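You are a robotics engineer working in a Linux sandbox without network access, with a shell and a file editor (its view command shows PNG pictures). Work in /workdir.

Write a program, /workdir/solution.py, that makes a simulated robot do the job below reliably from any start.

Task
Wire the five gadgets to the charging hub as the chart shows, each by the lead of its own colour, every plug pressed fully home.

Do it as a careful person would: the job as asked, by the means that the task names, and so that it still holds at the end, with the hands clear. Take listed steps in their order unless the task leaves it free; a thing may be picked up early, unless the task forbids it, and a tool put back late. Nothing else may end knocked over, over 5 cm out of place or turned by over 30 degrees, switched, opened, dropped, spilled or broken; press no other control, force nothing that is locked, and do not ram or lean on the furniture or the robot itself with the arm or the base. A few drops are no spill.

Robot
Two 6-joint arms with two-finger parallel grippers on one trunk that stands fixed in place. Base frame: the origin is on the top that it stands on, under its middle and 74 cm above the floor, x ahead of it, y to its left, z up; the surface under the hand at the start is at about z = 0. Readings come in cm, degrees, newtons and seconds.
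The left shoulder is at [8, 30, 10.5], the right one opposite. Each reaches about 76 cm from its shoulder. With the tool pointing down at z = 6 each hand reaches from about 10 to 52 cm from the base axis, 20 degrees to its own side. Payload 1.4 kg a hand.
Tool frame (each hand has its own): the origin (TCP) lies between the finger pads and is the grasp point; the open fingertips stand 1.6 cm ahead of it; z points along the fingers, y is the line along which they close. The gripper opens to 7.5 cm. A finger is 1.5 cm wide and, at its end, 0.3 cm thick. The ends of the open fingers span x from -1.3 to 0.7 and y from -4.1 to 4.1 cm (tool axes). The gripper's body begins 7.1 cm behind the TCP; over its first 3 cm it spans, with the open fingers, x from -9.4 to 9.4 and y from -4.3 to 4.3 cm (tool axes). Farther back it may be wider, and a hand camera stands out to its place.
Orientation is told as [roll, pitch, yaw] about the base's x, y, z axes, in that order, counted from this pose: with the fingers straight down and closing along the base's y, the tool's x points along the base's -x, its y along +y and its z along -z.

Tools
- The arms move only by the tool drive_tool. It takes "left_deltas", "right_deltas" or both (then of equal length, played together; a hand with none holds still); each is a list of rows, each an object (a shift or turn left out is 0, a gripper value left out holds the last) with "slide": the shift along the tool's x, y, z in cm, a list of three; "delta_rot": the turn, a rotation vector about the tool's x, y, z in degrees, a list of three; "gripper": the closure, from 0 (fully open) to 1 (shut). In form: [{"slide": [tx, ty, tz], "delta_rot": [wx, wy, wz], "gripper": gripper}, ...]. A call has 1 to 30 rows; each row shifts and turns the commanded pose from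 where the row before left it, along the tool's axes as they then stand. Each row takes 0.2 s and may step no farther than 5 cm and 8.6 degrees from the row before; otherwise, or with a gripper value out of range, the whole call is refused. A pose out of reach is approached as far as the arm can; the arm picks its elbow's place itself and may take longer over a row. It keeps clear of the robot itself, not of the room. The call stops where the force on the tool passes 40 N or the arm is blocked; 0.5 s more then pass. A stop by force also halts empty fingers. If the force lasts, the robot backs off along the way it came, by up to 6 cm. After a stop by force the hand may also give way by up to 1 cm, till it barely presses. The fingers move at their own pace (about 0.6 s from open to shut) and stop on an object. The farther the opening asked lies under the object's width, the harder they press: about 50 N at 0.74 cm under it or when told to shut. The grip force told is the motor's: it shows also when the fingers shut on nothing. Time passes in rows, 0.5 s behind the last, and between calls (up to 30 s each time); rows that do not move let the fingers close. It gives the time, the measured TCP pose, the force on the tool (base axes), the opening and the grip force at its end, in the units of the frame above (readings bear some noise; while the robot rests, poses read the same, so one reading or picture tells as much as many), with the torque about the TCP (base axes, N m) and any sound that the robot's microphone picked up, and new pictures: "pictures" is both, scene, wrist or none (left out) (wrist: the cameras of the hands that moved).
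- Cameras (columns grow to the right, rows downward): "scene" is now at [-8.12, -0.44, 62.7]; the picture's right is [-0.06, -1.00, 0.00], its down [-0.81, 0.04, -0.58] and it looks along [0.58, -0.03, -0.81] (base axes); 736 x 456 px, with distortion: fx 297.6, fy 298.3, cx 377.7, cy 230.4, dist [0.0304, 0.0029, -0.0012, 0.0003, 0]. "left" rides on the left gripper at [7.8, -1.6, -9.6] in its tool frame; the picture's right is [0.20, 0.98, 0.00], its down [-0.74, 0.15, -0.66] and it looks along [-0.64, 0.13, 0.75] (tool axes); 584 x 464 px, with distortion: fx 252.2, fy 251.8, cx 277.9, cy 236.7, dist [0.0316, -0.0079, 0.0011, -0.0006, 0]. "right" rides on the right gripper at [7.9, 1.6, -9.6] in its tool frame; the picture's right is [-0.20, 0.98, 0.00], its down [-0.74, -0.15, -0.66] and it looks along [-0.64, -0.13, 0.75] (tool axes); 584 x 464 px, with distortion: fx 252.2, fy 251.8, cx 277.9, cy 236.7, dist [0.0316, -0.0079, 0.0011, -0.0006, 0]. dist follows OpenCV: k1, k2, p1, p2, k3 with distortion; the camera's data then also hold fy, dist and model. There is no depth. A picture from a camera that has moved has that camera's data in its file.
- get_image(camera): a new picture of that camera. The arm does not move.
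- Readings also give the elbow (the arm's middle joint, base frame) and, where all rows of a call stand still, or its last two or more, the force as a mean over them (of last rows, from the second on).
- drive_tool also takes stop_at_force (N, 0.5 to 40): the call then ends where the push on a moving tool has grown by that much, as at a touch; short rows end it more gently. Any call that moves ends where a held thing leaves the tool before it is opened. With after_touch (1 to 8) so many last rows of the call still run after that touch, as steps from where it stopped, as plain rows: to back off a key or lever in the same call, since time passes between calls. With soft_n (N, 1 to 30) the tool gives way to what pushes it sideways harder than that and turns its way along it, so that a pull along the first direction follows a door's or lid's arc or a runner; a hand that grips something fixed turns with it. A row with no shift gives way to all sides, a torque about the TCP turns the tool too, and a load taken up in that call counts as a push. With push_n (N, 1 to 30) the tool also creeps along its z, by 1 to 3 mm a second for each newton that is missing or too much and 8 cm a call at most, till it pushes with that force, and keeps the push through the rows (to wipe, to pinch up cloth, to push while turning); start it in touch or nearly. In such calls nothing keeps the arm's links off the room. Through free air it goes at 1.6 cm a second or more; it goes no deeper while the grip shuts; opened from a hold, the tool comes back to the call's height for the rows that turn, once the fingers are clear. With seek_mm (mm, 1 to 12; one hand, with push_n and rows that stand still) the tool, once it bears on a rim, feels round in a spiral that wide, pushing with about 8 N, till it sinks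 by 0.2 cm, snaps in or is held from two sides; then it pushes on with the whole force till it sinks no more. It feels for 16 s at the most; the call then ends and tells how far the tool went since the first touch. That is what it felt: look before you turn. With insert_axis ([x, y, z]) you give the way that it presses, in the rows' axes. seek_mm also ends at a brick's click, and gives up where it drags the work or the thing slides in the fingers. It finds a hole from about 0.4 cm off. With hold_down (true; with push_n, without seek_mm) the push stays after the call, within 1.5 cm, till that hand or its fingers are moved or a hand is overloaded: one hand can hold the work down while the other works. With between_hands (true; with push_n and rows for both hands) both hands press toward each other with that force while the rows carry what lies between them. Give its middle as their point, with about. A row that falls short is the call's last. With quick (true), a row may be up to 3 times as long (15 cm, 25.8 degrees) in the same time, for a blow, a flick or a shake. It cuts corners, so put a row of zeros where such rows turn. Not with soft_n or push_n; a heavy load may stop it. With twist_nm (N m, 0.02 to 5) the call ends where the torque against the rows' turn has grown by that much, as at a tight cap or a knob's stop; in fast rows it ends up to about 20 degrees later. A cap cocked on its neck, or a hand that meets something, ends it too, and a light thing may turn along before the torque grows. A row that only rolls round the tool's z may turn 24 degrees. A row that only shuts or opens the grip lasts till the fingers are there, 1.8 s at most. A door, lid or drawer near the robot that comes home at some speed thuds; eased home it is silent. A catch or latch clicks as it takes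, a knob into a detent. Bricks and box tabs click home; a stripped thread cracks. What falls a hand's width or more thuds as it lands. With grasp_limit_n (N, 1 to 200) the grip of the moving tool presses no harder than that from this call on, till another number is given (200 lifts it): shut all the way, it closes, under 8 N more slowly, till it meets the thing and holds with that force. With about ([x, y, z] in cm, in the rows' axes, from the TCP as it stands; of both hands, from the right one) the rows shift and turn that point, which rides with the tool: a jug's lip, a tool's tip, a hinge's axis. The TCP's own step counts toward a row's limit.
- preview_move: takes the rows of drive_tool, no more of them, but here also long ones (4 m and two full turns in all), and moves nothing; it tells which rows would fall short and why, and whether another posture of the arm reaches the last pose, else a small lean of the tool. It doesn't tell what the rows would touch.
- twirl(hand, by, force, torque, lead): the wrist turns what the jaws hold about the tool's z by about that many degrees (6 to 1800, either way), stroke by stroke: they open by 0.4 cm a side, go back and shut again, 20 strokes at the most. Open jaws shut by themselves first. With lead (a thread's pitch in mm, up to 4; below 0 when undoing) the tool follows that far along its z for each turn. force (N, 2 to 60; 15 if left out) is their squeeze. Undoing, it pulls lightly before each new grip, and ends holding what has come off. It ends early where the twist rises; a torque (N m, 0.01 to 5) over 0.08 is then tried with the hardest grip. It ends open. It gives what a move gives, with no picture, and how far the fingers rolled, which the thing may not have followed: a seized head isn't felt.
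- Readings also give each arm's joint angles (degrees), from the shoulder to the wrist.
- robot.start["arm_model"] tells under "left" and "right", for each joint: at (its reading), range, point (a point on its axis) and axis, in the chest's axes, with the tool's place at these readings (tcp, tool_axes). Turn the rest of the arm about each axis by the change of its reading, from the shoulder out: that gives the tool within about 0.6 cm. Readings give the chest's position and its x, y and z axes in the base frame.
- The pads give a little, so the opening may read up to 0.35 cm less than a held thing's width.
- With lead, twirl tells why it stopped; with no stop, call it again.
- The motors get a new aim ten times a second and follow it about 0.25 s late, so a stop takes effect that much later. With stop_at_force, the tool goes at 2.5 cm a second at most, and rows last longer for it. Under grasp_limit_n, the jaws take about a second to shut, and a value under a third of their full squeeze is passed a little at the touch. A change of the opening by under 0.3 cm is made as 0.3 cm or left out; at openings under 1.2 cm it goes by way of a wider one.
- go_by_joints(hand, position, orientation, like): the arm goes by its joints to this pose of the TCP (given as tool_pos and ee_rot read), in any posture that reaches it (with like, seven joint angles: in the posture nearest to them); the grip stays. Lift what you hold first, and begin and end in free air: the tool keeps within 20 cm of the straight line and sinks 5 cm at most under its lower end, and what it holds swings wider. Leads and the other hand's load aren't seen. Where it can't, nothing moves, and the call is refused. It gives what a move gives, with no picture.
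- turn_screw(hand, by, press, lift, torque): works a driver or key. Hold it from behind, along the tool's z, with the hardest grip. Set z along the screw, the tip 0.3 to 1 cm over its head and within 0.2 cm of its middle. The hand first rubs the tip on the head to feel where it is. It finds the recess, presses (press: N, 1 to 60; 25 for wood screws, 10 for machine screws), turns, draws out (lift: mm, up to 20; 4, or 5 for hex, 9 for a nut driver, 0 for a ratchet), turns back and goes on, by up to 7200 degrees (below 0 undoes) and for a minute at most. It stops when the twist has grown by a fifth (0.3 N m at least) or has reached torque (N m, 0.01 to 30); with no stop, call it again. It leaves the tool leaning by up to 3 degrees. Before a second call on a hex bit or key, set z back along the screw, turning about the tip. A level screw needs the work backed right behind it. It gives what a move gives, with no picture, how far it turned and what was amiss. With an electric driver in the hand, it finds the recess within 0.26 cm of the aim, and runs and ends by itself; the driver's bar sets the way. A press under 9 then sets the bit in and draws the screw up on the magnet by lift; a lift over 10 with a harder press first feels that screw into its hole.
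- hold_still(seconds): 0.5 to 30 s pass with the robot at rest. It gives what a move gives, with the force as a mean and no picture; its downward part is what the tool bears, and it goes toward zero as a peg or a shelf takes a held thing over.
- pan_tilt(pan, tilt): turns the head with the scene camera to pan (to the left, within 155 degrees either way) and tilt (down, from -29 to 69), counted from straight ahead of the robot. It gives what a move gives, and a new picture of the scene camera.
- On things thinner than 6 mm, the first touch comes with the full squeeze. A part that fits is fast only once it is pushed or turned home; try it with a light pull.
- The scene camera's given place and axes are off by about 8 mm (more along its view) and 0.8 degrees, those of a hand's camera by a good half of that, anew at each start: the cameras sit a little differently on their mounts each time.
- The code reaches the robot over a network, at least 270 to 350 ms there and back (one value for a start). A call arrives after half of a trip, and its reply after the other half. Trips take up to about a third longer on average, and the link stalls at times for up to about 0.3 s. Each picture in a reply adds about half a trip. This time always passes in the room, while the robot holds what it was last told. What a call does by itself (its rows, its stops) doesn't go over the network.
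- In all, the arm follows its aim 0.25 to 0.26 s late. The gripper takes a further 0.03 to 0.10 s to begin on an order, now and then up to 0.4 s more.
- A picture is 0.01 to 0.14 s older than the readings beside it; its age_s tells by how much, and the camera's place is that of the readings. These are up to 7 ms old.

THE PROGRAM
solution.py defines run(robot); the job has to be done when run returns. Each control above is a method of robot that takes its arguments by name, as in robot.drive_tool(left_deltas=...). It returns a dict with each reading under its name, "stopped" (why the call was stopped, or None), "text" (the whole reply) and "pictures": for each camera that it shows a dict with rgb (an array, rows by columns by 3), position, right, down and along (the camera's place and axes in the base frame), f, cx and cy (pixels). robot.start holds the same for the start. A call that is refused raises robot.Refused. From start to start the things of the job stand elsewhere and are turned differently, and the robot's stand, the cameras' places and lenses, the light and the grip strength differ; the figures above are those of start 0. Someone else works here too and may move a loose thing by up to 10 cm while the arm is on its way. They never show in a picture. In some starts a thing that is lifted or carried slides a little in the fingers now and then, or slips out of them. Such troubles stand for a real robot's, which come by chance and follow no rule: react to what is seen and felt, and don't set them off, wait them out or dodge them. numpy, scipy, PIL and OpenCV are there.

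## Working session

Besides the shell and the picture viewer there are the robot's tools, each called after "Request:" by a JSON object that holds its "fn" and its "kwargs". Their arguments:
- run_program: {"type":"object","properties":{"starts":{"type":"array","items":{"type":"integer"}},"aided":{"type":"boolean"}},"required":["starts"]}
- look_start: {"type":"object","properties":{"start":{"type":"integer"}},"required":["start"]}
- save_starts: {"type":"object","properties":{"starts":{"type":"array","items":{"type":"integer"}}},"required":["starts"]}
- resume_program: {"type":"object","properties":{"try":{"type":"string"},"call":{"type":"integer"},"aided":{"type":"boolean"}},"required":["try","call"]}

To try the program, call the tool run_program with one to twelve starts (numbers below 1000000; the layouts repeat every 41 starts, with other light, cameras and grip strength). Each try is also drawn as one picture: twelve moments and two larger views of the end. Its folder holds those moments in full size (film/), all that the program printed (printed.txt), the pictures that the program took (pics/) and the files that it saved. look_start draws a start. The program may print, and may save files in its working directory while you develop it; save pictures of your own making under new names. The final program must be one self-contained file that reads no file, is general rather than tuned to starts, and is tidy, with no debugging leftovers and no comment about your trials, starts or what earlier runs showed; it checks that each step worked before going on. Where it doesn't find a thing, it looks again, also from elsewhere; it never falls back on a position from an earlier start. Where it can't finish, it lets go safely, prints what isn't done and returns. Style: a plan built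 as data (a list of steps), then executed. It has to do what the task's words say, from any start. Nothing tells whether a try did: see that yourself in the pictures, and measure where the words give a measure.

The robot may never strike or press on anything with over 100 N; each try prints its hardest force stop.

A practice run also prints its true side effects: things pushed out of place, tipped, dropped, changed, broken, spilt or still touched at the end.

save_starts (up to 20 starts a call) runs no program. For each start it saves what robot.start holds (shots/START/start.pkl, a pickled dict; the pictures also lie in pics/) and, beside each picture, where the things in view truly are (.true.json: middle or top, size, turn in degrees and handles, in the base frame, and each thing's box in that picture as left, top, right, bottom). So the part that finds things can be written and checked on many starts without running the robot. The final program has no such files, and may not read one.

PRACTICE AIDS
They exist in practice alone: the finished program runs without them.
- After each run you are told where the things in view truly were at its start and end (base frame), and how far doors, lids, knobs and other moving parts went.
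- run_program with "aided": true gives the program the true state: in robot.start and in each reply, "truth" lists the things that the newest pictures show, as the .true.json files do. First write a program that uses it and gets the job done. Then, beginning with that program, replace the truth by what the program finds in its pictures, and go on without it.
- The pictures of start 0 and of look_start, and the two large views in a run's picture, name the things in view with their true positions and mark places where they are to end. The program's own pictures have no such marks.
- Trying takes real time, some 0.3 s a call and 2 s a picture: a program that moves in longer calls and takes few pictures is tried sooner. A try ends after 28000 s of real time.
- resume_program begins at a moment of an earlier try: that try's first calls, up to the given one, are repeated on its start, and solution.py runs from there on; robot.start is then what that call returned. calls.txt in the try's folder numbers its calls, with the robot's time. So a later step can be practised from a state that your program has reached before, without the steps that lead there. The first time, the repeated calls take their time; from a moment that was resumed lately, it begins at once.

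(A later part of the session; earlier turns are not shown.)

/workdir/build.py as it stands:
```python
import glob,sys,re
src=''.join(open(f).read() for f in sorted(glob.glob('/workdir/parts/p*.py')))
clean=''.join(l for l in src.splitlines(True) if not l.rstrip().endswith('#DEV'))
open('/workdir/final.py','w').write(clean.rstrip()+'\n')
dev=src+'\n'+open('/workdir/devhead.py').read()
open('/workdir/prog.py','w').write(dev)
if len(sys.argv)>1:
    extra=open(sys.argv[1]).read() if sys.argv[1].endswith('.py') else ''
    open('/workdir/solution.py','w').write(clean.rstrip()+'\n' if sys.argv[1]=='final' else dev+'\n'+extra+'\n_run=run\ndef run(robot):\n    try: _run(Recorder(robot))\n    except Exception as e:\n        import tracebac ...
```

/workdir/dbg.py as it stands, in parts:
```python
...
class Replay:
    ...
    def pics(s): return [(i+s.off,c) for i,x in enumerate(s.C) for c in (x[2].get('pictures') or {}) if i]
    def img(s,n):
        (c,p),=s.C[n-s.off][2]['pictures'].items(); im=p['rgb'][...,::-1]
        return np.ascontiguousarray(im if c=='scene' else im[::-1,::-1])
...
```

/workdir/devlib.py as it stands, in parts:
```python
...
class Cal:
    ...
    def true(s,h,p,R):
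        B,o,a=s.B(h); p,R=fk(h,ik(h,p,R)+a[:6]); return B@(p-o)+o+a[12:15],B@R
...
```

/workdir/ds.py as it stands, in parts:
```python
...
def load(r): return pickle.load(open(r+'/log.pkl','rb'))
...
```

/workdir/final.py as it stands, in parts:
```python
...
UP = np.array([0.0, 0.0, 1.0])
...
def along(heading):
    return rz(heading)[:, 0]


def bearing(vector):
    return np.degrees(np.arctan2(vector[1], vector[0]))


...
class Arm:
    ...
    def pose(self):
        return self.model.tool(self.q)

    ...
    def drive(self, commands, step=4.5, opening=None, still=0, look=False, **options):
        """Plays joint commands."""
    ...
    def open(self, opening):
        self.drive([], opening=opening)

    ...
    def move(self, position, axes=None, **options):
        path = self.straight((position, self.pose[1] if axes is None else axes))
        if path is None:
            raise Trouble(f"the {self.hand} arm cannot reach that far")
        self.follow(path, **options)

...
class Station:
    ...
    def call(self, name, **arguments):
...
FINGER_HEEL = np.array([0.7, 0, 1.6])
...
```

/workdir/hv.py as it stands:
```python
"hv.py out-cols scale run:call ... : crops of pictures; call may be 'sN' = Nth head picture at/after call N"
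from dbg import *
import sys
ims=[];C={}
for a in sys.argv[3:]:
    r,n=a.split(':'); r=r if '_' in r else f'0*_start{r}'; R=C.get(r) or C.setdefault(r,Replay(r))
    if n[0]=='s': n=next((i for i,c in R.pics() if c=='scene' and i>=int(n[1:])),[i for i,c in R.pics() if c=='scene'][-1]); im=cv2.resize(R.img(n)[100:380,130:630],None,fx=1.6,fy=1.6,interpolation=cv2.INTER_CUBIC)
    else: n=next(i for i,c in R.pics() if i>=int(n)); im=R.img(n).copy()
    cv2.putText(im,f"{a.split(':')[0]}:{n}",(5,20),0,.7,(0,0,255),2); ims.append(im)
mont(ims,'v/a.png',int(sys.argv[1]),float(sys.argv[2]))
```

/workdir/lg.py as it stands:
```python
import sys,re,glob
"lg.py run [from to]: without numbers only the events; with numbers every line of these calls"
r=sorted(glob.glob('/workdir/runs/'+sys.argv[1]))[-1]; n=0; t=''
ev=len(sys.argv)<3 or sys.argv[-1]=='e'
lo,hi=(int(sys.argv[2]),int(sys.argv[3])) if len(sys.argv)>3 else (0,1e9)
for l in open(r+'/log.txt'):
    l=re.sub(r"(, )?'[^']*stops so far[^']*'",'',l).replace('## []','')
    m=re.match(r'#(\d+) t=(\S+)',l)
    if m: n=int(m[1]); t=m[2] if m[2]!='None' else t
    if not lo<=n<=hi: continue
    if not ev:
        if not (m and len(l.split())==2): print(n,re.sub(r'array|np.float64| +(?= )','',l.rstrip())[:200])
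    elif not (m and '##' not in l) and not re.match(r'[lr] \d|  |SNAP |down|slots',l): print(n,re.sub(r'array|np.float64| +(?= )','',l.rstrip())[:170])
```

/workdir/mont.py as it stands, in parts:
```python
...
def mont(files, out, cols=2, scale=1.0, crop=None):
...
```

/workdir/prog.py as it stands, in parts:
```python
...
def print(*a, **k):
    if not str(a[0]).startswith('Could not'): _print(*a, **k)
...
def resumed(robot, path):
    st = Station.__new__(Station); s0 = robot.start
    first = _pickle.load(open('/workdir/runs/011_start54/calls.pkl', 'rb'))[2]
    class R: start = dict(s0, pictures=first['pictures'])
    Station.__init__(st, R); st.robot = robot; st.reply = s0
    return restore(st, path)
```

View /workdir/v/a.png

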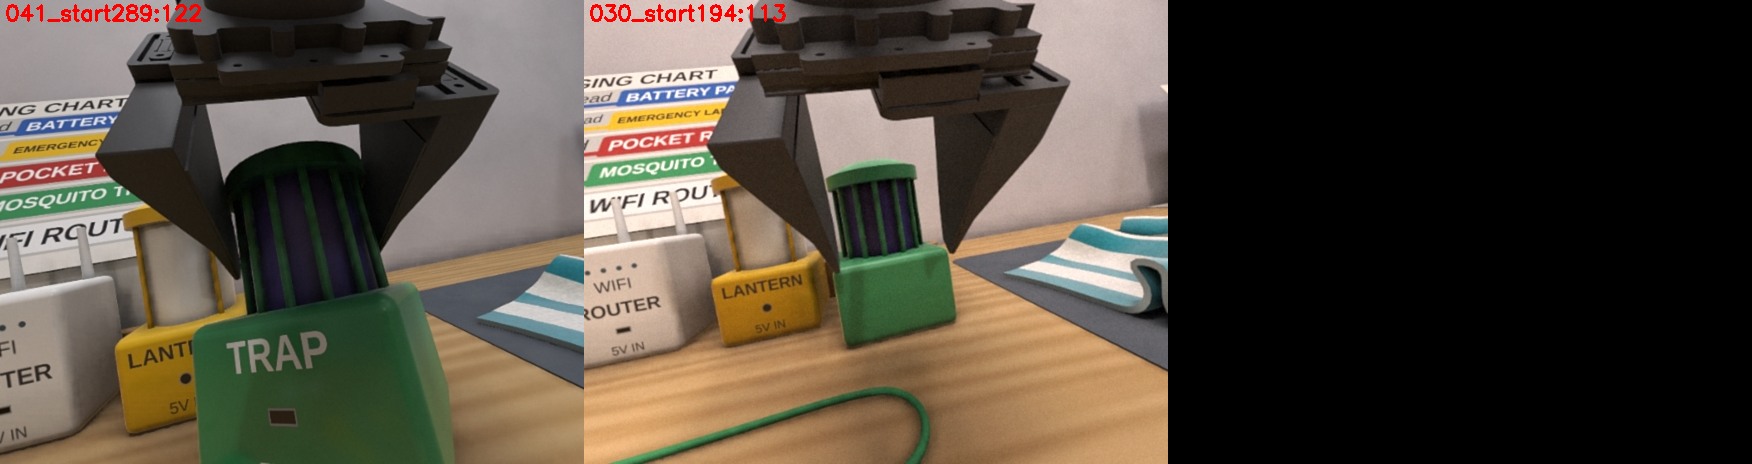

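```bash
cd /workdir && ls shots | head -50 | tr '\n' ' '; python3 - <<'E'
import json,glob
for s in (2,3,6,29,30,36,70):
    for f in glob.glob(f'/workdir/shots/{s}/pics/*scene*.true.json'):
        d=json.load(open(f))
        d=d if isinstance(d,list) else d.get('things',d)
        for t in d:
            if 'trap' in json.dumps(t).lower() and 'plug' not in json.dumps(t).lower() or 'rail' in json.dumps(t).lower(): print(s,json.dumps(t)[:220])
E
cat > t_put.py <<'E'
import re,glob,sys
import numpy as np
for f in sorted(glob.glob('/workdir/runs/0[234]*/log.txt')):
    if f.split('/')[3][:3] not in sys.argv[1:]: continue
    L=[l.rstrip() for l in open(f) if not l.startswith('#')]
    for i,l in enumerate(L):
        if l.startswith('CARRY'):
            ws=[k for k in range(i,min(i+30,len(L))) if L[k].startswith('weight')]
            gw=[L[k] for k in range(i,min(i+30,len(L))) if L[k].startswith('gadget width')]
            if len(ws)<3: print(f.split('/')[3],l[:60],'-- no lift'); continue
            rows=[]
            for k in range(ws[2]+1,ws[2]+9):
                m=re.match(r'[lr] \d+ \[(.*?)\] \[.*?\] \[(.*?)\] (\S+)',L[k])
                if not m: break
                rows.append((np.array(m[1].split(),float),np.array(m[2].split(),float),float(m[3])))
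            w=float(gw[0].split()[2])
            o=next((k for k,r in enumerate(rows) if r[2]>w+0.55),None)
            m=re.match(r'CARRY (\w+) \[(.*?)\] \[(.*?)\]',l)
            print(f.split('/')[3],m[1],np.array(m[2].split(),float).round(0),np.array(m[3].split(),float)[0].round(0),'w',w, 'wt',L[ws[2]].split()[1][:4],*( ['end',rows[o-2][0][2],'put',rows[o-1][0][2],rows[o-1][2],'open',rows[o][0][2]] if o and o>1 else ['?']))
E
python3 t_put.py 028 030 032 041 | sort -k2,2 -s
```

```text
0 1 10 11 12 13 14 15 16 17 18 19 2 20 21 22 23 24 25 26 27 28 3 30 31 32 33 34 35 36 37 38 39 4 40 5 6 7 70 8 9 028_start170 CARRY green [ 59.38 -29.72 -30.31] [ 46.04 -28.17   0.  ] ri -- no lift
028_start170 CARRY green [ 59.35 -29.68 -30.31] [ 46.04 -28.13   0.  ] ri -- no lift
028_start170 CARRY green [ 59.36 -29.67 -30.19] [ 46.04 -28.13   0.  ] ri -- no lift
028_start170 CARRY green [ 59.36 -29.67 -30.39] [ 46.04 -28.14   0.  ] ri -- no lift
028_start170 CARRY green [ 59.28 -29.66 -31.11] [ 46.04 -28.14   0.  ] ri -- no lift
028_start170 CARRY green [ 59.38 -29.71 -30.25] [ 46.04 -28.16   0.  ] ri -- no lift
028_start170 CARRY green [ 59.3  -29.67 -31.11] [ 46.04 -28.14   0.  ] ri -- no lift
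028_start170 CARRY green [ 59.36 -29.7  -30.22] [ 46.04 -28.15   0.  ] ri -- no lift
028_start170 CARRY green [ 59.38 -29.7  -30.42] [ 46.04 -28.14   0.  ] ri -- no lift
028_start170 CARRY green [ 59.29 -29.6  -31.13] [ 46.04 -28.15   0.  ] ri -- no lift
028_start170 CARRY green [ 59.29 -29.67 -31.09] [ 46.04 -28.13   0.  ] ri -- no lift
028_start170 CARRY green [ 59.37 -29.72 -30.31] [ 46.04 -28.16   0.  ] ri -- no lift
028_start170 CARRY green [ 59.36 -29.69 -30.28] [ 46.04 -28.15   0.  ] ri -- no lift
028_start170 CARRY green [ 59.37 -29.72 -30.31] [ 46.04 -28.17   0.  ] ri -- no lift
028_start170 CARRY green [ 59.38 -29.69 -30.3 ] [ 46.04 -28.14   0.  ] ri -- no lift
028_start170 CARRY green [ 59.29 -29.65 -31.16] [ 46.04 -28.15   0.  ] ri -- no lift
028_start170 CARRY green [ 59.28 -29.65 -31.14] [ 46.04 -28.13   0.  ] ri -- no lift
028_start170 CARRY green [ 59.29 -29.6  -31.13] [ 46.04 -28.13   0.  ] ri -- no lift
028_start170 CARRY green [ 59.38 -29.72 -30.31] [ 46.04 -28.17   0.  ] ri -- no lift
028_start170 CARRY green [ 59.28 -29.67 -31.11] [ 46.04 -28.14   0.  ] ri -- no lift
028_start170 CARRY green [ 59.29 -29.61 -31.17] [ 46.04 -28.02   0.  ] ri -- no lift
028_start170 CARRY green [ 59.38 -29.68 -30.29] [ 46.04 -28.13   0.  ] ri -- no lift
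028_start170 CARRY green [ 59.31 -29.66 -31.16] [ 46.04 -28.07   0.  ] ri -- no lift
028_start170 CARRY green [ 59.3  -29.65 -31.21] [ 46.04 -28.06   0.  ] ri -- no lift
028_start170 CARRY green [ 59.28 -29.65 -31.15] [ 46.04 -28.06   0.  ] ri -- no lift
028_start170 CARRY green [ 59.29 -29.67 -31.16] [ 46.04 -28.07   0.  ] ri -- no lift
028_start170 CARRY green [ 59.29 -29.6  -31.04] [ 46.04 -28.1    0.  ] ri -- no lift
028_start170 CARRY green [ 59.29 -29.61 -31.17] [ 46.04 -28.02   0.  ] ri -- no lift
028_start170 CARRY green [ 59.28 -29.68 -31.13] [ 46.04 -28.09   0.  ] ri -- no lift
028_start170 CARRY green [ 59.29 -29.67 -31.1 ] [ 46.04 -28.08   0.  ] ri -- no lift
028_start170 CARRY green [ 59.29 -29.63 -31.14] [ 46.04 -28.03   0.  ] ri -- no lift
028_start170 CARRY green [ 59.29 -29.64 -31.14] [ 46.04 -28.05   0.  ] ri -- no lift
028_start170 CARRY green [ 59.41 -29.68 -29.89] [ 46.04 -28.14   0.  ] ri -- no lift
028_start170 CARRY green [ 59.29 -29.63 -31.11] [ 46.04 -28.04   0.  ] ri -- no lift
028_start170 CARRY green [ 59.31 -29.66 -30.89] [ 46.04 -28.08   0.  ] ri -- no lift
028_start170 CARRY green [ 59.29 -29.61 -31.14] [ 46.04 -28.09   0.  ] ri -- no lift
028_start170 CARRY green [ 59.36 -29.66 -30.28] [ 46.04 -28.11   0.  ] ri -- no lift
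028_start170 CARRY green [ 59.28 -29.66 -31.14] [ 46.04 -28.07   0.  ] ri -- no lift
028_start170 CARRY green [ 59.27 -29.59 -31.25] [ 46.04 -28.03   0.  ] ri -- no lift
028_start172 CARRY blue [43.48 19.82 17.64] [45.66 20.65  0.  ] left [ 0. -- no lift
028_start172 CARRY red [45.59 33.07 22.58] [46.91 32.27  0.  ] left [ 0.  -- no lift
028_start172 CARRY white [ 42.39 -10.37  -5.3 ] [ 43.66 -11.75   0.  ] ri -- no lift
028_start174 CARRY blue [43.48 19.26 36.32] [46.22 20.51  0.  ] left [ 0. -- no lift
028_start179 CARRY blue [38.2  12.84 -5.84] [46.21 20.58  0.  ] left [ 0. -- no lift
028_start187 CARRY white [ 44.43 -11.22 -69.66] [ 33.06 -11.77   0.  ] ri -- no lift
028_start187 CARRY white [ 44.28 -11.17 -69.45] [ 33.06 -11.77   0.  ] ri -- no lift
028_start187 CARRY white [ 44.39 -11.17 -67.13] [ 33.06 -11.77   0.  ] ri -- no lift
030_start194 CARRY green [ 48.22 -33.17  -5.39] [ 46.01 -33.11   0.  ] ri -- no lift
030_start221 CARRY blue [41.19 10.01 13.72] [46.17 10.55  0.  ] left [ 0. -- no lift
032_start211 CARRY green [ 45.61 -27.96 -28.12] [ 46.13 -27.     0.  ] ri -- no lift
032_start237 CARRY yellow [28.37 -0.99 33.47] [ 43.31 -21.63   0.  ] righ -- no lift
032_start237 CARRY yellow [29.09 -0.01 33.25] [ 46.31 -21.54   0.  ] righ -- no lift
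028_start170 blue [42. 24. -5.] 46.0 w 5.5 wt 8.27 end 14.49 put 12.85 5.5 open 12.82
028_start172 blue [45. 20. 26.] 46.0 w 5.47 wt 10.2 end 15.69 put 12.82 5.47 open 12.78
028_start174 blue [43. 19. 36.] 46.0 w 5.48 wt 10.2 end 16.01 put 12.95 5.48 open 12.95
028_start179 blue [38. 13. -7.] 46.0 w 5.48 wt 8.85 end 14.81 put 12.83 5.48 open 12.82
028_start180 blue [41. 10. 14.] 46.0 w 5.46 wt 9.92 end 15.84 put 12.99 5.46 open 12.82
028_start181 blue [41. 10. 26.] 46.0 w 5.49 wt 10.1 end 15.83 put 12.75 5.49 open 12.51
028_start187 blue [42. 18. -4.] 46.0 w 5.51 wt 9.34 end 15.31 put 13.03 5.51 open 13.03
030_start183 blue [ 37.   4. -27.] 46.0 w 5.47 wt 8.96 end 15.13 put 12.92 5.47 open 12.95
030_start184 blue [44. 20. 28.] 46.0 w 5.5 wt 9.50 end 15.64 put 12.89 5.5 open 12.67
030_start185 blue [46.  9. 14.] 46.0 w 5.48 wt 9.42 end 15.29 put 12.73 5.48 open 12.84
030_start189 blue [47. 20.  7.] 46.0 w 5.51 wt 9.45 end 15.51 put 12.59 5.5 open 12.66
030_start192 blue [41. 58. 10.] 46.0 w 5.48 wt 6.33 end 13.55 put 13.11 5.48 open 12.71
030_start197 blue [ 43.  29. -10.] 46.0 w 5.47 wt 8.94 end 15.03 put 12.87 5.47 open 12.69
030_start200 blue [ 43.  20. -10.] 46.0 w 5.48 wt 9.28 end 15.35 put 12.79 5.48 open 12.66
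030_start221 blue [41. 10. 14.] 46.0 w 5.48 wt 9.80 end 15.18 put 12.99 5.48 open 13.13
030_start222 blue [41. 10. 26.] 46.0 w 5.46 wt 10.0 end 15.56 put 12.87 5.46 open 12.72
032_start206 blue [40. 58. 13.] 46.0 w 5.51 wt 9.57 end 15.37 put 13.04 5.51 open 12.86
032_start211 blue [42. 24. -6.] 46.0 w 5.47 wt 8.50 end 14.65 put 12.99 5.47 open 12.99
032_start217 blue [43. 60. 39.] 46.0 w 5.51 wt 8.16 end 14.42 put 12.98 5.51 open 12.98
032_start224 blue [ 37.   4. -27.] 46.0 w 5.51 wt 8.31 end 14.69 put 12.75 5.51 open 12.86
032_start228 blue [42. 19. -3.] 46.0 w 5.49 wt 9.08 end 14.85 put 12.76 5.49 open 12.77
032_start262 blue [41. 10. 14.] 46.0 w 5.47 wt 8.12 end 14.22 put 12.85 5.47 open 12.99
032_start263 blue [41.  9. 25.] 46.0 w 5.47 wt 9.91 end 15.46 put 13.03 5.47 open 12.91
041_start291 blue [43. 19. -6.] 46.0 w 5.48 wt 9.38 end 15.27 put 13.05 5.48 open 13.02
041_start294 blue [37. 10. -5.] 46.0 w 5.48 wt 9.36 end 15.17 put 12.88 5.48 open 12.85
041_start302 blue [38. 13. -6.] 46.0 w 5.51 wt 9.58 end 15.45 put 12.69 5.51 open 13.02
041_start313 blue [42. 29. 30.] 46.0 w 5.49 wt 9.20 end 14.68 put 12.7 5.48 open 12.85
028_start164 green [ 43. -37. -19.] 46.0 w 6.12 wt 4.96 end 9.55 put 7.3 6.12 open 7.3
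028_start166 green [ 58. -28.   2.] 46.0 w 6.67 wt 5.34 end 9.53 put 7.29 6.67 open 7.36
028_start167 green [ 59. -31. -29.] 46.0 w 6.07 wt 6.04 end 11.32 put 10.86 6.07 open 10.76
028_start181 green [ 46. -45. -23.] 46.0 w 6.59 wt 4.81 end 9.59 put 7.32 6.54 open 7.35
028_start182 green [ 41. -42. -21.] 46.0 w 6.88 wt 4.71 end 9.37 put 7.41 6.88 open 7.41
030_start184 green [ 46. -38. -17.] 46.0 w 6.86 wt 4.96 end 9.55 put 7.33 6.86 open 7.36
030_start194 green [ 60. -32.  67.] 43.0 w 6.64 wt 5.83 end 9.96 put 7.23 6.64 open 7.28
030_start200 green [ 59. -32. -29.] 46.0 w 6.4 wt 5.77 end 9.75 put 7.57 6.07 open 7.48
030_start222 green [ 46. -45. -27.] 46.0 w 6.59 wt 4.85 end 9.38 put 8.7 6.08 open 7.52
030_start222 green [ 46. -44.  19.] 46.0 w 6.83 wt 5.79 end 10.08 put 7.62 6.83 open 7.55
032_start208 green [ 59. -32. -32.] 46.0 w 6.76 wt 5.15 end 9.48 put 7.29 6.46 open 7.21
032_start211 green [ 60. -30. -33.] 46.0 w 6.07 wt 5.48 end 13.34 put 12.94 6.05 open 12.65
032_start211 green [ 46. -28. -28.] 46.0 w 7.03 wt 5.46 ?
032_start235 green [ 60. -32. -25.] 46.0 w 6.7 wt 4.02 end 8.92 put 8.35 6.06 open 7.44
032_start240 green [ 44. -46. -18.] 46.0 w 6.1 wt 5.33 end 9.84 put 7.38 6.05 open 7.24
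032_start263 green [ 46. -45. -22.] 46.0 w 6.78 wt 5.24 end 9.74 put 7.39 6.75 open 7.43
041_start289 green [ 58. -27.   5.] 46.0 w 6.48 wt 5.32 end 9.85 put 8.68 6.06 open 7.98
041_start292 green [ 44.   3. -18.] 46.0 w 6.88 wt 5.35 end 9.71 put 7.34 6.88 open 7.39
041_start300 green [ 41.   4. -23.] 46.0 w 6.5 wt 5.53 end 9.95 put 7.48 6.1 open 7.48
041_start322 green [ 44. -46. -19.] 46.0 w 6.1 wt 5.16 end 9.84 put 7.49 6.09 open 7.28
028_start172 red [46. 34. 18.] 47.0 w 6.02 wt 3.33 end 8.11 put 6.49 6.02 open 6.56
028_start179 red [41. 26.  5.] 47.0 w 6.0 wt 5.60 end 8.72 put 6.6 6.0 open 6.52
030_start183 red [45. 21. 15.] 47.0 w 5.99 wt 5.92 end 8.75 put 6.32 5.99 open 6.18
030_start200 red [43. 34. 21.] 47.0 w 5.99 wt 5.81 end 8.83 put 6.45 5.99 open 6.46
030_start221 red [35. -1. 32.] 47.0 w 6.07 wt 4.73 end 8.16 put 6.45 6.07 open 6.27
032_start224 red [45. 21. 16.] 47.0 w 5.99 wt 7.00 end 9.01 put 6.85 5.99 open 6.62
032_start245 red [ 43.  32. -26.] 47.0 w 5.99 wt 6.32 end 8.86 put 6.43 5.99 open 6.29
041_start294 red [43. 24. 12.] 47.0 w 5.99 wt 0.0 end 8.81 put 8.74 5.97 open 6.43
041_start302 red [41. 26.  5.] 47.0 w 5.99 wt 3.91 end 8.27 put 6.47 5.99 open 6.43
028_start166 white [36.  4. 22.] 47.0 w 6.48 wt 3.18 end 10.62 put 9.38 6.48 open 9.37
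028_start167 white [ 44. -12. -16.] 37.0 w 6.49 wt 6.67 end 11.34 put 8.87 6.49 open 8.74
028_start170 white [ 37.   4. -17.] 47.0 w 6.48 wt 2.44 end 10.25 put 8.9 6.48 open 8.8
028_start172 white [ 42. -10.  21.] 47.0 w 6.49 wt 3.46 end 10.63 put 8.69 6.49 open 8.56
028_start174 white [ 42. -10.  -8.] 44.0 w 6.49 wt 4.09 end 10.96 put 9.05 6.49 open 8.94
028_start182 white [37. -7. -3.] 37.0 w 6.48 wt 6.30 end 11.49 put 8.83 6.48 open 8.66
028_start187 white [ 43. -11.  21.] 44.0 w 6.5 wt 4.65 end 11.21 put 9.12 6.5 open 8.96
030_start183 white [ 42. -15.   6.] 47.0 w 6.5 wt 3.60 end 10.88 put 8.75 6.5 open 8.35
030_start184 white [ 43. -10.   3.] 44.0 w 6.49 wt 2.84 end 10.56 put 8.94 6.49 open 9.0
030_start186 white [47.  9. -4.] 47.0 w 6.48 wt 5.67 end 11.32 put 8.7 6.48 open 8.7
030_start189 white [39. -1. -2.] 44.0 w 6.49 wt 3.61 end 10.83 put 9.01 6.49 open 8.66
030_start192 white [43. 29. 11.] 47.0 w 6.49 wt 4.22 end 10.84 put 9.14 6.49 open 9.07
030_start194 white [40. -8. -1.] 44.0 w 6.49 wt 3.89 end 11.03 put 9.14 6.49 open 8.7
030_start197 white [ 39.   7. -21.] 47.0 w 6.48 wt 4.37 end 11.04 put 8.8 6.48 open 8.59
030_start201 white [43. 10. -8.] 47.0 w 6.5 wt 4.82 end 11.15 put 9.28 6.5 open 9.12
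032_start208 white [ 44. -12. -17.] 37.0 w 6.49 wt 3.80 end 10.46 put 8.91 6.49 open 8.78
032_start211 white [ 37.   4. -18.] 47.0 w 6.48 wt 2.63 end 10.19 put 9.51 6.48 open 9.5
032_start217 white [42. 29. 13.] 47.0 w 6.49 wt 4.03 end 10.8 put 8.88 6.49 open 8.82
032_start224 white [ 42. -15.   7.] 47.0 w 6.48 wt 4.75 end 10.84 put 8.95 6.48 open 8.66
032_start228 white [ 43. -11.  21.] 44.0 w 6.5 wt 4.40 end 11.3 put 8.99 6.5 open 8.8
032_start235 white [40. -8.  0.] 47.0 w 6.49 wt 3.86 end 10.82 put 9.18 6.49 open 9.19
032_start245 white [ 42. -10.  -2.] 44.0 w 6.5 wt 4.76 end 11.03 put 8.78 6.5 open 8.73
041_start289 white [36.  4. 22.] 47.0 w 6.48 wt 4.66 end 11.29 put 9.16 6.48 open 9.19
041_start291 white [ 44. -10.   8.] 47.0 w 6.5 wt 4.06 end 10.93 put 8.82 6.5 open 8.79
041_start292 white [37. 38.  6.] 47.0 w 6.5 wt 2.23 end 10.54 put 9.03 6.5 open 8.92
041_start300 white [38. 38. 32.] 47.0 w 6.5 wt 3.14 end 10.8 put 9.43 6.5 open 9.49
041_start322 white [ 43. -20.  -8.] 44.0 w 6.5 wt 4.48 end 11.02 put 8.9 6.5 open 8.94
028_start172 yellow [30.  0. 24.] 46.0 w 6.15 wt 7.89 end 8.54 put 8.08 6.1 open 7.55
032_start237 yellow [37. -4.  3.] 46.0 w 6.18 wt 6.87 end 9.67 put 9.05 6.07 open 8.4
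032_start237 yellow [ 42. -21.  25.] 46.0 w 6.07 wt 7.29 ?
032_start237 yellow [22.  0. 35.] 43.0 w 6.18 wt 6.28 end 9.31 put 7.69 6.14 open 7.37
```

```bash
cd /workdir && cat devhead.py; find shots/2 -type f | head; python3 - <<'E'
import json,glob
for s in (2,3,6,70,30,36):
    for f in glob.glob(f'/workdir/shots/{s}/**/*scene*.true.json',recursive=True):
        d=json.load(open(f))
        d=d if isinstance(d,list) else list(d.values())[0]
        for t in d:
            if 'trap' in json.dumps(t).lower() or 'rail' in json.dumps(t).lower(): print(s,json.dumps(t)[:220])
E
sed -n 112,125p runs/041_start289/calls.txt | cut -c1-300
```

```text
import pickle as _pickle, time as _time
_log = None
LIMIT = 900
def note(*a):
    global _log
    if _log is None: _log = open('log.txt', 'w')
    np.set_printoptions(precision=2, suppress=True, linewidth=200)
    print(*a, file=_log, flush=True)
_init = Trouble.__init__
def _told(s, *a): note('  raise', *a); _init(s, *a)
Trouble.__init__ = _told
_print = print
def print(*a, **k):
    if not str(a[0]).startswith('Could not'): _print(*a, **k)
class Recorder:
    def __init__(s, robot):
        s._r = robot; s.start = robot.start; s.Refused = robot.Refused; s.n = 0; s.f = open('calls.pkl', 'wb'); _pickle.dump(('start', {}, s.start), s.f)
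    def __getattr__(s, name):
        def f(**k):
            if s.n > LIMIT: raise RuntimeError('call limit')
            r = getattr(s._r, name)(**k); s.n += 1
            if s.f.tell() > 30e6: s.f.close(); s.f = open(f'calls{s.n:05d}.pkl', 'wb')
            _pickle.dump((name, k, r), s.f); s.f.flush()
            t = [l for l in r['text'].split('\n') if not l.startswith(('left_', 'right_', 'chest', 'head', 't:', 'left joints', 'right joints', 'taken')) and 'stops so far' not in l]
            note(f'#{s.n} t={r.get("t")}', name if name != 'drive_tool' else '', *list(r.get('pictures') or {}), *(['##', t] if t else []))
            return r
        return f
_PLAIN = ('hub', 'wall', 'ports', 'gadgets', 'measured', 'plugged', 'snaps', 'pops', 'misses', 'on_top', 'pushes', 'stuck')
def snap(st):
    if not isinstance(st.robot, Recorder): return
    d = {k: getattr(st, k) for k in _PLAIN if hasattr(st, k)}; d['head'] = st.head.errors
    d['arms'] = [dict(errors=a.model.errors, mount=a.model.mount, told=a.told, lead=a.lead, parked=a.parked) for a in st.arms]
    _pickle.dump(d, open(f'state{st.robot.n}.pkl', 'wb')); note('SNAP', st.robot.n)
def restore(st, path):
    d = _pickle.load(open(path, 'rb'))
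    for k in _PLAIN:
        if k in d: setattr(st, k, d[k])
    st.head.errors = d['head']; st.plugged = list(st.plugged)
    for a, e in zip(st.arms, d['arms']):
        a.model.errors, a.model.mount, a.told, a.lead, a.parked = e['errors'], e['mount'], e['told'], e['lead'], e['parked']
    if isinstance(st.robot, Recorder): st.robot.n = int(re.findall(r'state(\d+)', path)[0])
    return st
def resumed(robot, path):
    st = Station.__new__(Station); s0 = robot.start
    first = _pickle.load(open('/workdir/runs/011_start54/calls.pkl', 'rb'))[2]
    class R: start = dict(s0, pictures=first['pictures'])
    Station.__init__(st, R); st.robot = robot; st.reply = s0
    return restore(st, path)
shots/2/start.pkl
shots/2/pics/000_scene.png
shots/2/pics/000_left.json
shots/2/pics/000_left.png
shots/2/pics/000_scene.json
shots/2/pics/000_scene.true.json
shots/2/pics/000_right.true.json
shots/2/pics/000_right.png
shots/2/pics/000_left.true.json
shots/2/pics/000_right.json
112 290.4 s drive_tool
113 292.2 s drive_tool
114 294.4 s drive_tool
115 295.7 s drive_tool
116 297.0 s drive_tool
117 300.9 s drive_tool
118 304.1 s drive_tool
119 305.4 s drive_tool
120 306.9 s drive_tool
121 308.3 s drive_tool
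122 311.7 s drive_tool
123 313.3 s drive_tool
124 318.0 s drive_tool
125 324.9 s drive_toolTraceback (most recent call last):
  File "<stdin>", line 6, in <module>
TypeError: 'float' object is not iterable
```

```bash
cd /workdir && python3 - <<'E'
import json,glob
d=json.load(open('/workdir/shots/2/pics/000_scene.true.json')); print({k:type(v) for k,v in d.items()})
for s in (2,3,6,70,30,36):
    d=json.load(open(f'/workdir/shots/{s}/pics/000_scene.true.json'))
    for v in d.values():
        if isinstance(v,list):
            for t in v:
                j=json.dumps(t)
                if 'trap' in j.lower() and 'plug' not in j.lower() or 'rail' in j.lower() and s==2: print(s,j[:260])
E
cat > x.py <<'E'
def run(robot):
    station = resumed(robot, '/workdir/runs/041_start289/state105.pkl')
    arm = station.arms[1]; arm.parked = False
    arm.told = arm.q + np.array([0., 1.4, 0.9, 0.4, 0.9, -0.5])
    def tell(tag):
        r = station.call("pan_tilt", pan=-30.0, tilt=48.0)
        print(tag, np.round(arm.pose[0], 2), arm.opening, [t for t in r.get("truth", []) if 'trap' in str(t).lower() and 'plug' not in str(t).lower()])
    tell('put')
    arm.drive([], look=True)
    arm.drive([], opening=7.5, look=True, still=3)
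    tell('open')
    p, a = arm.pose
    arm.move(p * [1, 1, 0] + 6.9 * UP, a, push=(0 * UP, FINGER_HEEL), step=0.6, look=True)
    tell('sunk')
    back = -along(bearing(a[:, 2]))
    for d in (1, 2, 4):
        arm.move(p * [1, 1, 0] + 7.2 * UP + d * back, a, step=0.6, look=True)
        tell(f'back {d}')
E
python3 build.py x.py
```

```text
{'time_s': <class 'float'>, 'things': <class 'list'>}
```

Request:
{"fn": "resume_program", "kwargs": {"try": "runs/041_start289", "call": 118, "aided": true}}

```text
start 289: the program ran to its end; ended at 324 s after 12 calls; force stops 0; side effects: none; picture: runs/042_start289/film.png
truly, at the start (base frame, cm): red lead middle [21.4, 30.1, 0.3]; blue lead middle [25.1, 25.9, 0.2]; blue wide plug middle [22.6, 35.7, 0.5], turned 1.0 degrees; blue small plug middle [27.1, 35.7, 0.5], turned 1.0 degrees; white lead middle [20.0, -10.4, 0.2]; white wide plug middle [17.7, -0.6, 0.5], turned 1.0 degrees; white small plug middle [22.1, -0.6, 0.5], turned 1.0 degrees; yellow lead middle [23.2, -27.4, 0.2]; yellow wide plug middle [19.6, -13.8, 0.5], turned 6.0 degrees; yellow small plug middle [24.0, -13.3, 0.6], turned 6.0 degrees; green lead middle [38.2, -27.9, 0.2]; green wide plug middle [32.1, -14.2, 0.5], turned 16.0 degrees; green small plug middle [36.4, -13.1, 0.5], turned 16.0 degrees; battery pack middle [47.1, 26.2, 6.9], turned -90.0 degrees; pocket radio middle [43.6, 37.6, 4.3], turned -102.0 degrees; emergency lantern middle [46.1, -18.7, 7.5], turned -94.0 degrees
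truly, at the end (base frame, cm): red lead middle [21.4, 30.1, 0.3]; blue lead middle [25.1, 25.9, 0.2]; blue small plug middle [27.1, 35.7, 0.5], turned 1.0 degrees; white lead middle [20.0, -10.4, 0.2]; white wide plug middle [17.7, -0.6, 0.5], turned 1.0 degrees; white small plug middle [22.1, -0.6, 0.5], turned 1.0 degrees; yellow lead middle [23.2, -27.4, 0.2]; yellow wide plug middle [19.6, -13.8, 0.5], turned 6.0 degrees; yellow small plug middle [24.0, -13.3, 0.6], turned 6.0 degrees; green lead middle [30.3, -21.2, 0.2]; green wide plug middle [31.4, -10.1, 0.5], turned -39.0 degrees; green small plug middle [35.8, -5.1, 0.5], turned -22.0 degrees; mosquito trap middle [45.6, -28.3, 6.8], turned -88.0 degrees; emergency lantern middle [47.4, -18.7, 7.5], turned -90.0 degrees; wifi router middle [48.2, -6.9, 7.3], turned -90.0 degrees; towel middle [36.1, -54.3, 1.3], its own corners [[26.4, -42.3, 0.9], [22.1, -62.6, 0.9], [48.7, -65.3, 0.5], [46.6, -42.3, 0.4]], 46% lying open
put [ 45.83 -28.26   8.65] 6.06 [{'name': 'mosquito trap', 'centre': [46.0, -28.1, 8.1], 'size': [8.8, 8.8, 13.5], 'yaw': -93.0, 'tilt': 15, 'foot_top_z': [0.0, 16.2]}]
open [ 45.71 -28.45   7.94] 7.5 [{'name': 'mosquito trap', 'centre': [45.6, -28.3, 6.8], 'size': [8.8, 8.8, 13.5], 'yaw': -88.0, 'tilt': 0, 'foot_top_z': [0.0, 13.5]}]
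sunk [ 45.88 -28.38   7.16] 7.47 [{'name': 'mosquito trap', 'centre': [45.7, -28.3, 6.8], 'size': [8.8, 8.8, 13.5], 'yaw': -88.0, 'tilt': 0, 'foot_top_z': [0.0, 13.5]}]
back 1 [ 44.92 -28.79   7.15] 7.47 [{'name': 'mosquito trap', 'centre': [45.6, -28.3, 6.8], 'size': [8.8, 8.8, 13.5], 'yaw': -88.0, 'tilt': 0, 'foot_top_z': [0.0, 13.5]}]
back 2 [ 44.16 -29.49   7.39] 7.47 [{'name': 'mosquito trap', 'centre': [45.6, -28.3, 6.8], 'size': [8.8, 8.8, 13.5], 'yaw': -88.0, 'tilt': 0, 'foot_top_z': [0.0, 13.5]}]
back 4 [ 42.28 -30.46   7.33] 7.47 [{'name': 'mosquito trap', 'centre': [45.6, -28.3, 6.8], 'size': [8.8, 8.8, 13.5], 'yaw': -88.0, 'tilt': 0, 'foot_top_z': [0.0, 13.5]}]
```

```bash
cd /workdir && python3 - <<'E'
from dbg import *
R=Replay('042_start289')
ims=[R.img(i).copy() for i,c in R.pics() if c=='right']
mont(ims,'v/a.png',3,1.0)
E
cat runs/042_start289/log.txt | grep -v '^#'
```

```text
r 1 [ 45.83 -28.26   8.65] [ 0.1  1.3  0.9  0.5  1.  -0.5] [-0.1 -0.1  2.3] 6.06
r 4 [ 45.71 -28.45   7.94] [ 0.3  0.5  0.6  0.6  0.7 -0.6] [ 0.5 -0.1  0.6] 7.5
r 3 [ 45.88 -28.38   7.16] [-0.   0.9  0.7 -0.5  0.2 -0.1] [0.  0.  1.4] 7.47
r 4 [ 44.92 -28.79   7.15] [-0.4 -0.7  0.4  0.3 -0.5 -0.3] [ 0.9 -0.6 -1. ] 7.47
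r 3 [ 44.16 -29.49   7.39] [-0.2 -0.7  0.8  0.4 -0.4 -0.3] [ 2.6  0.  -0.2] 7.47
r 5 [ 42.28 -30.46   7.33] [-0.2 -0.5  0.6  0.7 -0.5 -0.4] [ 2.3  0.6 -0.4] 7.47
```

View /workdir/v/a.png

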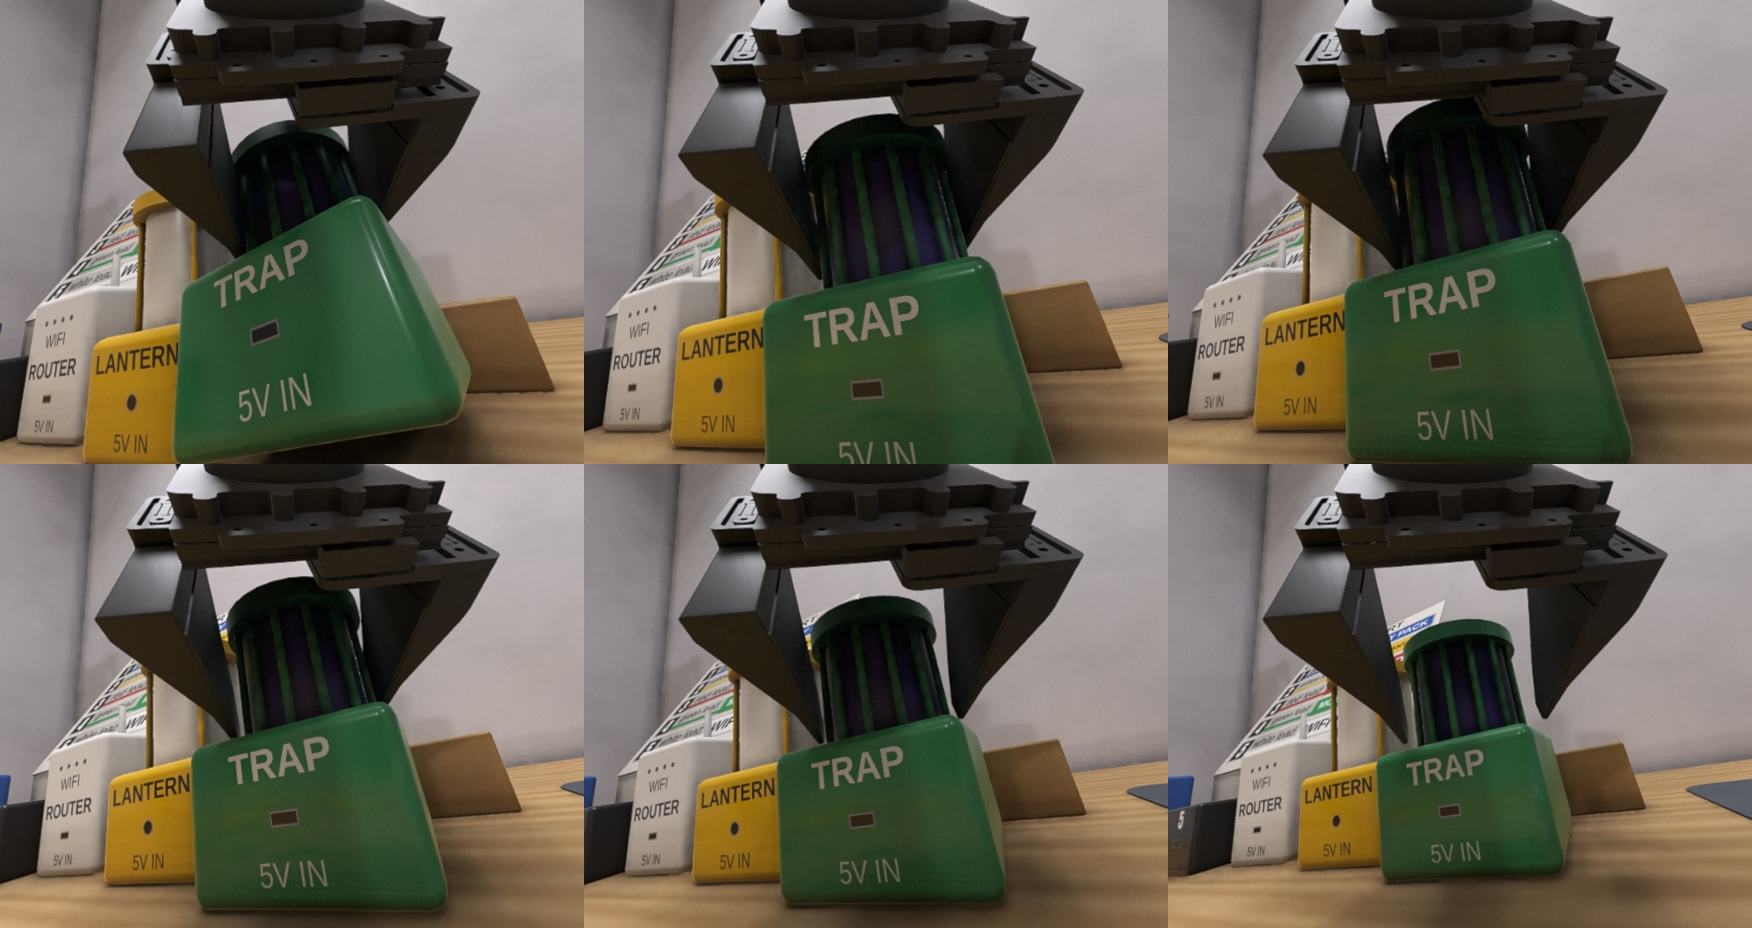

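```bash
cd /workdir && python3 lg.py 041_start314 43 300 e | cut -c1-150 | grep -v "spiral\|press \|eased\|face \|touch\|width\|weight\|go_by\|pan_tilt"
```

```text
43 STEP draw the leads off the gadgets
43 STEP plug in the leads that arch over a gadget
43 STEP stand the gadgets against the rail
44 PUSH red [43.99 33.63 -9.16] [48.39 33.96 0. ] left
46 check_gadget red [0.34 0.11] 0.48 13536
49 pushed [0.82 0.04 0.53] 8.659647969672726
50 PUSH yellow [ 44.58 -22.88 12.09] [ 47.29 -23.48 0. ] right
55 check_gadget yellow [0.35 0.05] 0.67 12268
58 pushed [0.89 0.03 0.56] 8.458729863954018
59 PUSH green [ 40.67 -33.7 0.15] [ 46.99 -33.71 0. ] right
60 check_gadget green [ 0.48 -0.11] 0.6 14868
63 pushed [0.88 0.02 0.47] 8.216509768811557
68 STEP plug the white lead into the wifi router
69 STATE white [38.18 9.23 83.84] True 0.1 True False [33.76 9.35 88.6 ]
69 LAY white gadget [ 37.62 -7.76 227.84] right 0 {'gadget': ([29.69, -3.35, 21.02]), 'hub': ([27.79, 0.63, 25.78])} 2.9641674539999796
71 cord [-0.15 0.02 0.2 ] -0.0 0.0 1.0 0.92
77 cord held 0.19 0.1
77 TROUBLE the fingers have not closed on the white cord alone
79 STEP plug the white lead into the wifi router
83 STATE white [38.15 9.11 85.91] True 0.09 True False [33.82 9.37 86. ]
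83 TAKE white gadget [38.15 9.11 85.91] right
85 close look [38.15 9.11 85.91] [([-0.25, 0.25, 6.17], 1.0, 1.68), ([-4.37, 0.36, -9.1], 1.0, 2.12)]
92 held [0.07 0.21] 0.55 0.95
101 #101 t=274.1 ## ['heard: snap']
104 STEP plug the white lead into port 5
108 TAKE white hub [ 35.33 8.03 110.38] right
110 close look [ 35.33 8.03 110.38] [([-0.59, 1.11, -0.65], 0.98, 1.29)]
114 STRETCH [ 35.24 14.03 105. ]
123 RELAY white hub [ 38.58 8.66 108.72] [35.24 8.66 60. ] left [-0.05 -0. 1.66] [-0.67 0. -0.74]
125 close look [ 38.58 8.66 108.72] [([0.22, -1.78, -0.85], 1.0, 1.46)]
125 TROUBLE the white plug lies otherwise than it seemed
127 STEP plug the white lead into port 5
131 RELAY white hub [ 38.8 6.88 107.87] [35.24 6.88 75. ] left [-0.05 -0. 1.66] [-0.67 0. -0.74]
133 close look [ 38.8 6.88 107.87] [([-0.26, 0.68, 0.21], 1.0, 1.49)]
148 RELAY white hub [ 35.57 8.34 117.98] [ 32.24 8.34 105. ] left [-0.05 -0. 1.66] [-0.67 0. -0.74]
150 close look [ 35.57 8.34 117.98] [([0.22, -1.15, 0.26], 1.0, 1.5)]
163 TAKE white hub [ 33.19 8.04 122.03] right
165 close look [ 33.19 8.04 122.03] [([-0.95, 1.08, -0.52], 0.95, 1.31)]
168 STRETCH [ 35.24 14.04 105. ]
177 RELAY white hub [38.78 8.82 87.64] [35.24 8.82 75. ] left [-1.3 -0. 1.6] [ 0. 0. -1.]
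179 close look [38.78 8.82 87.64] [([-0.63, -0.51, 2.41], 0.75, 1.17)]
194 RELAY white hub [ 35.42 8.66 116.42] [ 32.24 8.66 105. ] left [-0.05 -0. 1.66] [-0.67 0. -0.74]
196 close look [ 35.42 8.66 116.42] [([0.21, -1.17, 1.17], 1.0, 1.46)]
209 RELAY white hub [ 33.32 7.92 127.27] [ 29.24 7.92 105. ] left [-0.05 -0. 1.66] [-0.67 0. -0.74]
211 close look [ 33.32 7.92 127.27] [([0.46, -1.03, 1.46], 1.0, 1.49)]
221 TROUBLE the white plug does not lie as it should
223 STEP plug the white lead into port 5
227 TAKE white hub [ 31.39 7.16 132.62] right
229 close look [ 31.39 7.16 132.62] [([-1.26, 1.27, -4.58], 0.96, 1.34)]
229 TROUBLE the white plug lies otherwise than it seemed
231 STEP plug the white lead into port 5
235 TAKE white hub [ 30.13 8.44 128.05] right
237 close look [ 30.13 8.44 128.05] [([0.33, -0.09, -8.25], 0.97, 1.28)]
241 STRETCH [ 35.24 14.44 105. ]
250 RELAY white hub [ 37.91 8.69 108.47] [35.24 8.69 75. ] left [-0.05 -0. 1.66] [-0.67 0. -0.74]
252 close look [ 37.91 8.69 108.47] [([0.21, -1.7, 1.05], 1.0, 1.38)]
252 TROUBLE the white plug lies otherwise than it seemed
254 STEP plug the green lead into the mosquito trap
258 STATE green [ 36.37 -10.61 66.94] True 0.14 False True [31.89 -8.92 71.13]
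258 LAY green gadget [ 25.03 -35.82 189.94] right 0 {'gadget': ([ 35.82, -20.05, 58.07]), 'hub': ([ 31.66, -17.69, 62.26])} 6.299204235759394
260 cord [-0.02 0.1 0. ] -0.1 0.0 0.98 0.96
266 cord held 0.32 6.2
276 STATE green [ 33.2 -19.86 66.33] True 0.55 False True [ 27.24 -31.86 -103.6 ]
276 TAKE green gadget [ 33.2 -19.86 66.33] right
278 close look [ 33.2 -19.86 66.33] [([0.3, -0.08, -15.3], 1.0, 1.4)]
286 held [0.06 0.31] 0.77 0.88
293 #293 t=741.8 ## ['heard: snap']
296 STEP plug the green lead into port 4
300 RELAY green hub [ 26.17 -37.48 -174.5 ] [ 29.24 -16.48 90. ] right [-1.3 -0. 1.6] [ 0. 0. -1.]
```

```bash
cd /workdir && python3 hv.py 3 0.8 041_start314:s66 041_start314:70 041_start314:s80 041_start314:s106 041_start314:110 041_start314:s125 041_start314:s150 041_start314:s200 041_start314:s250
```

```text
(no output)
```

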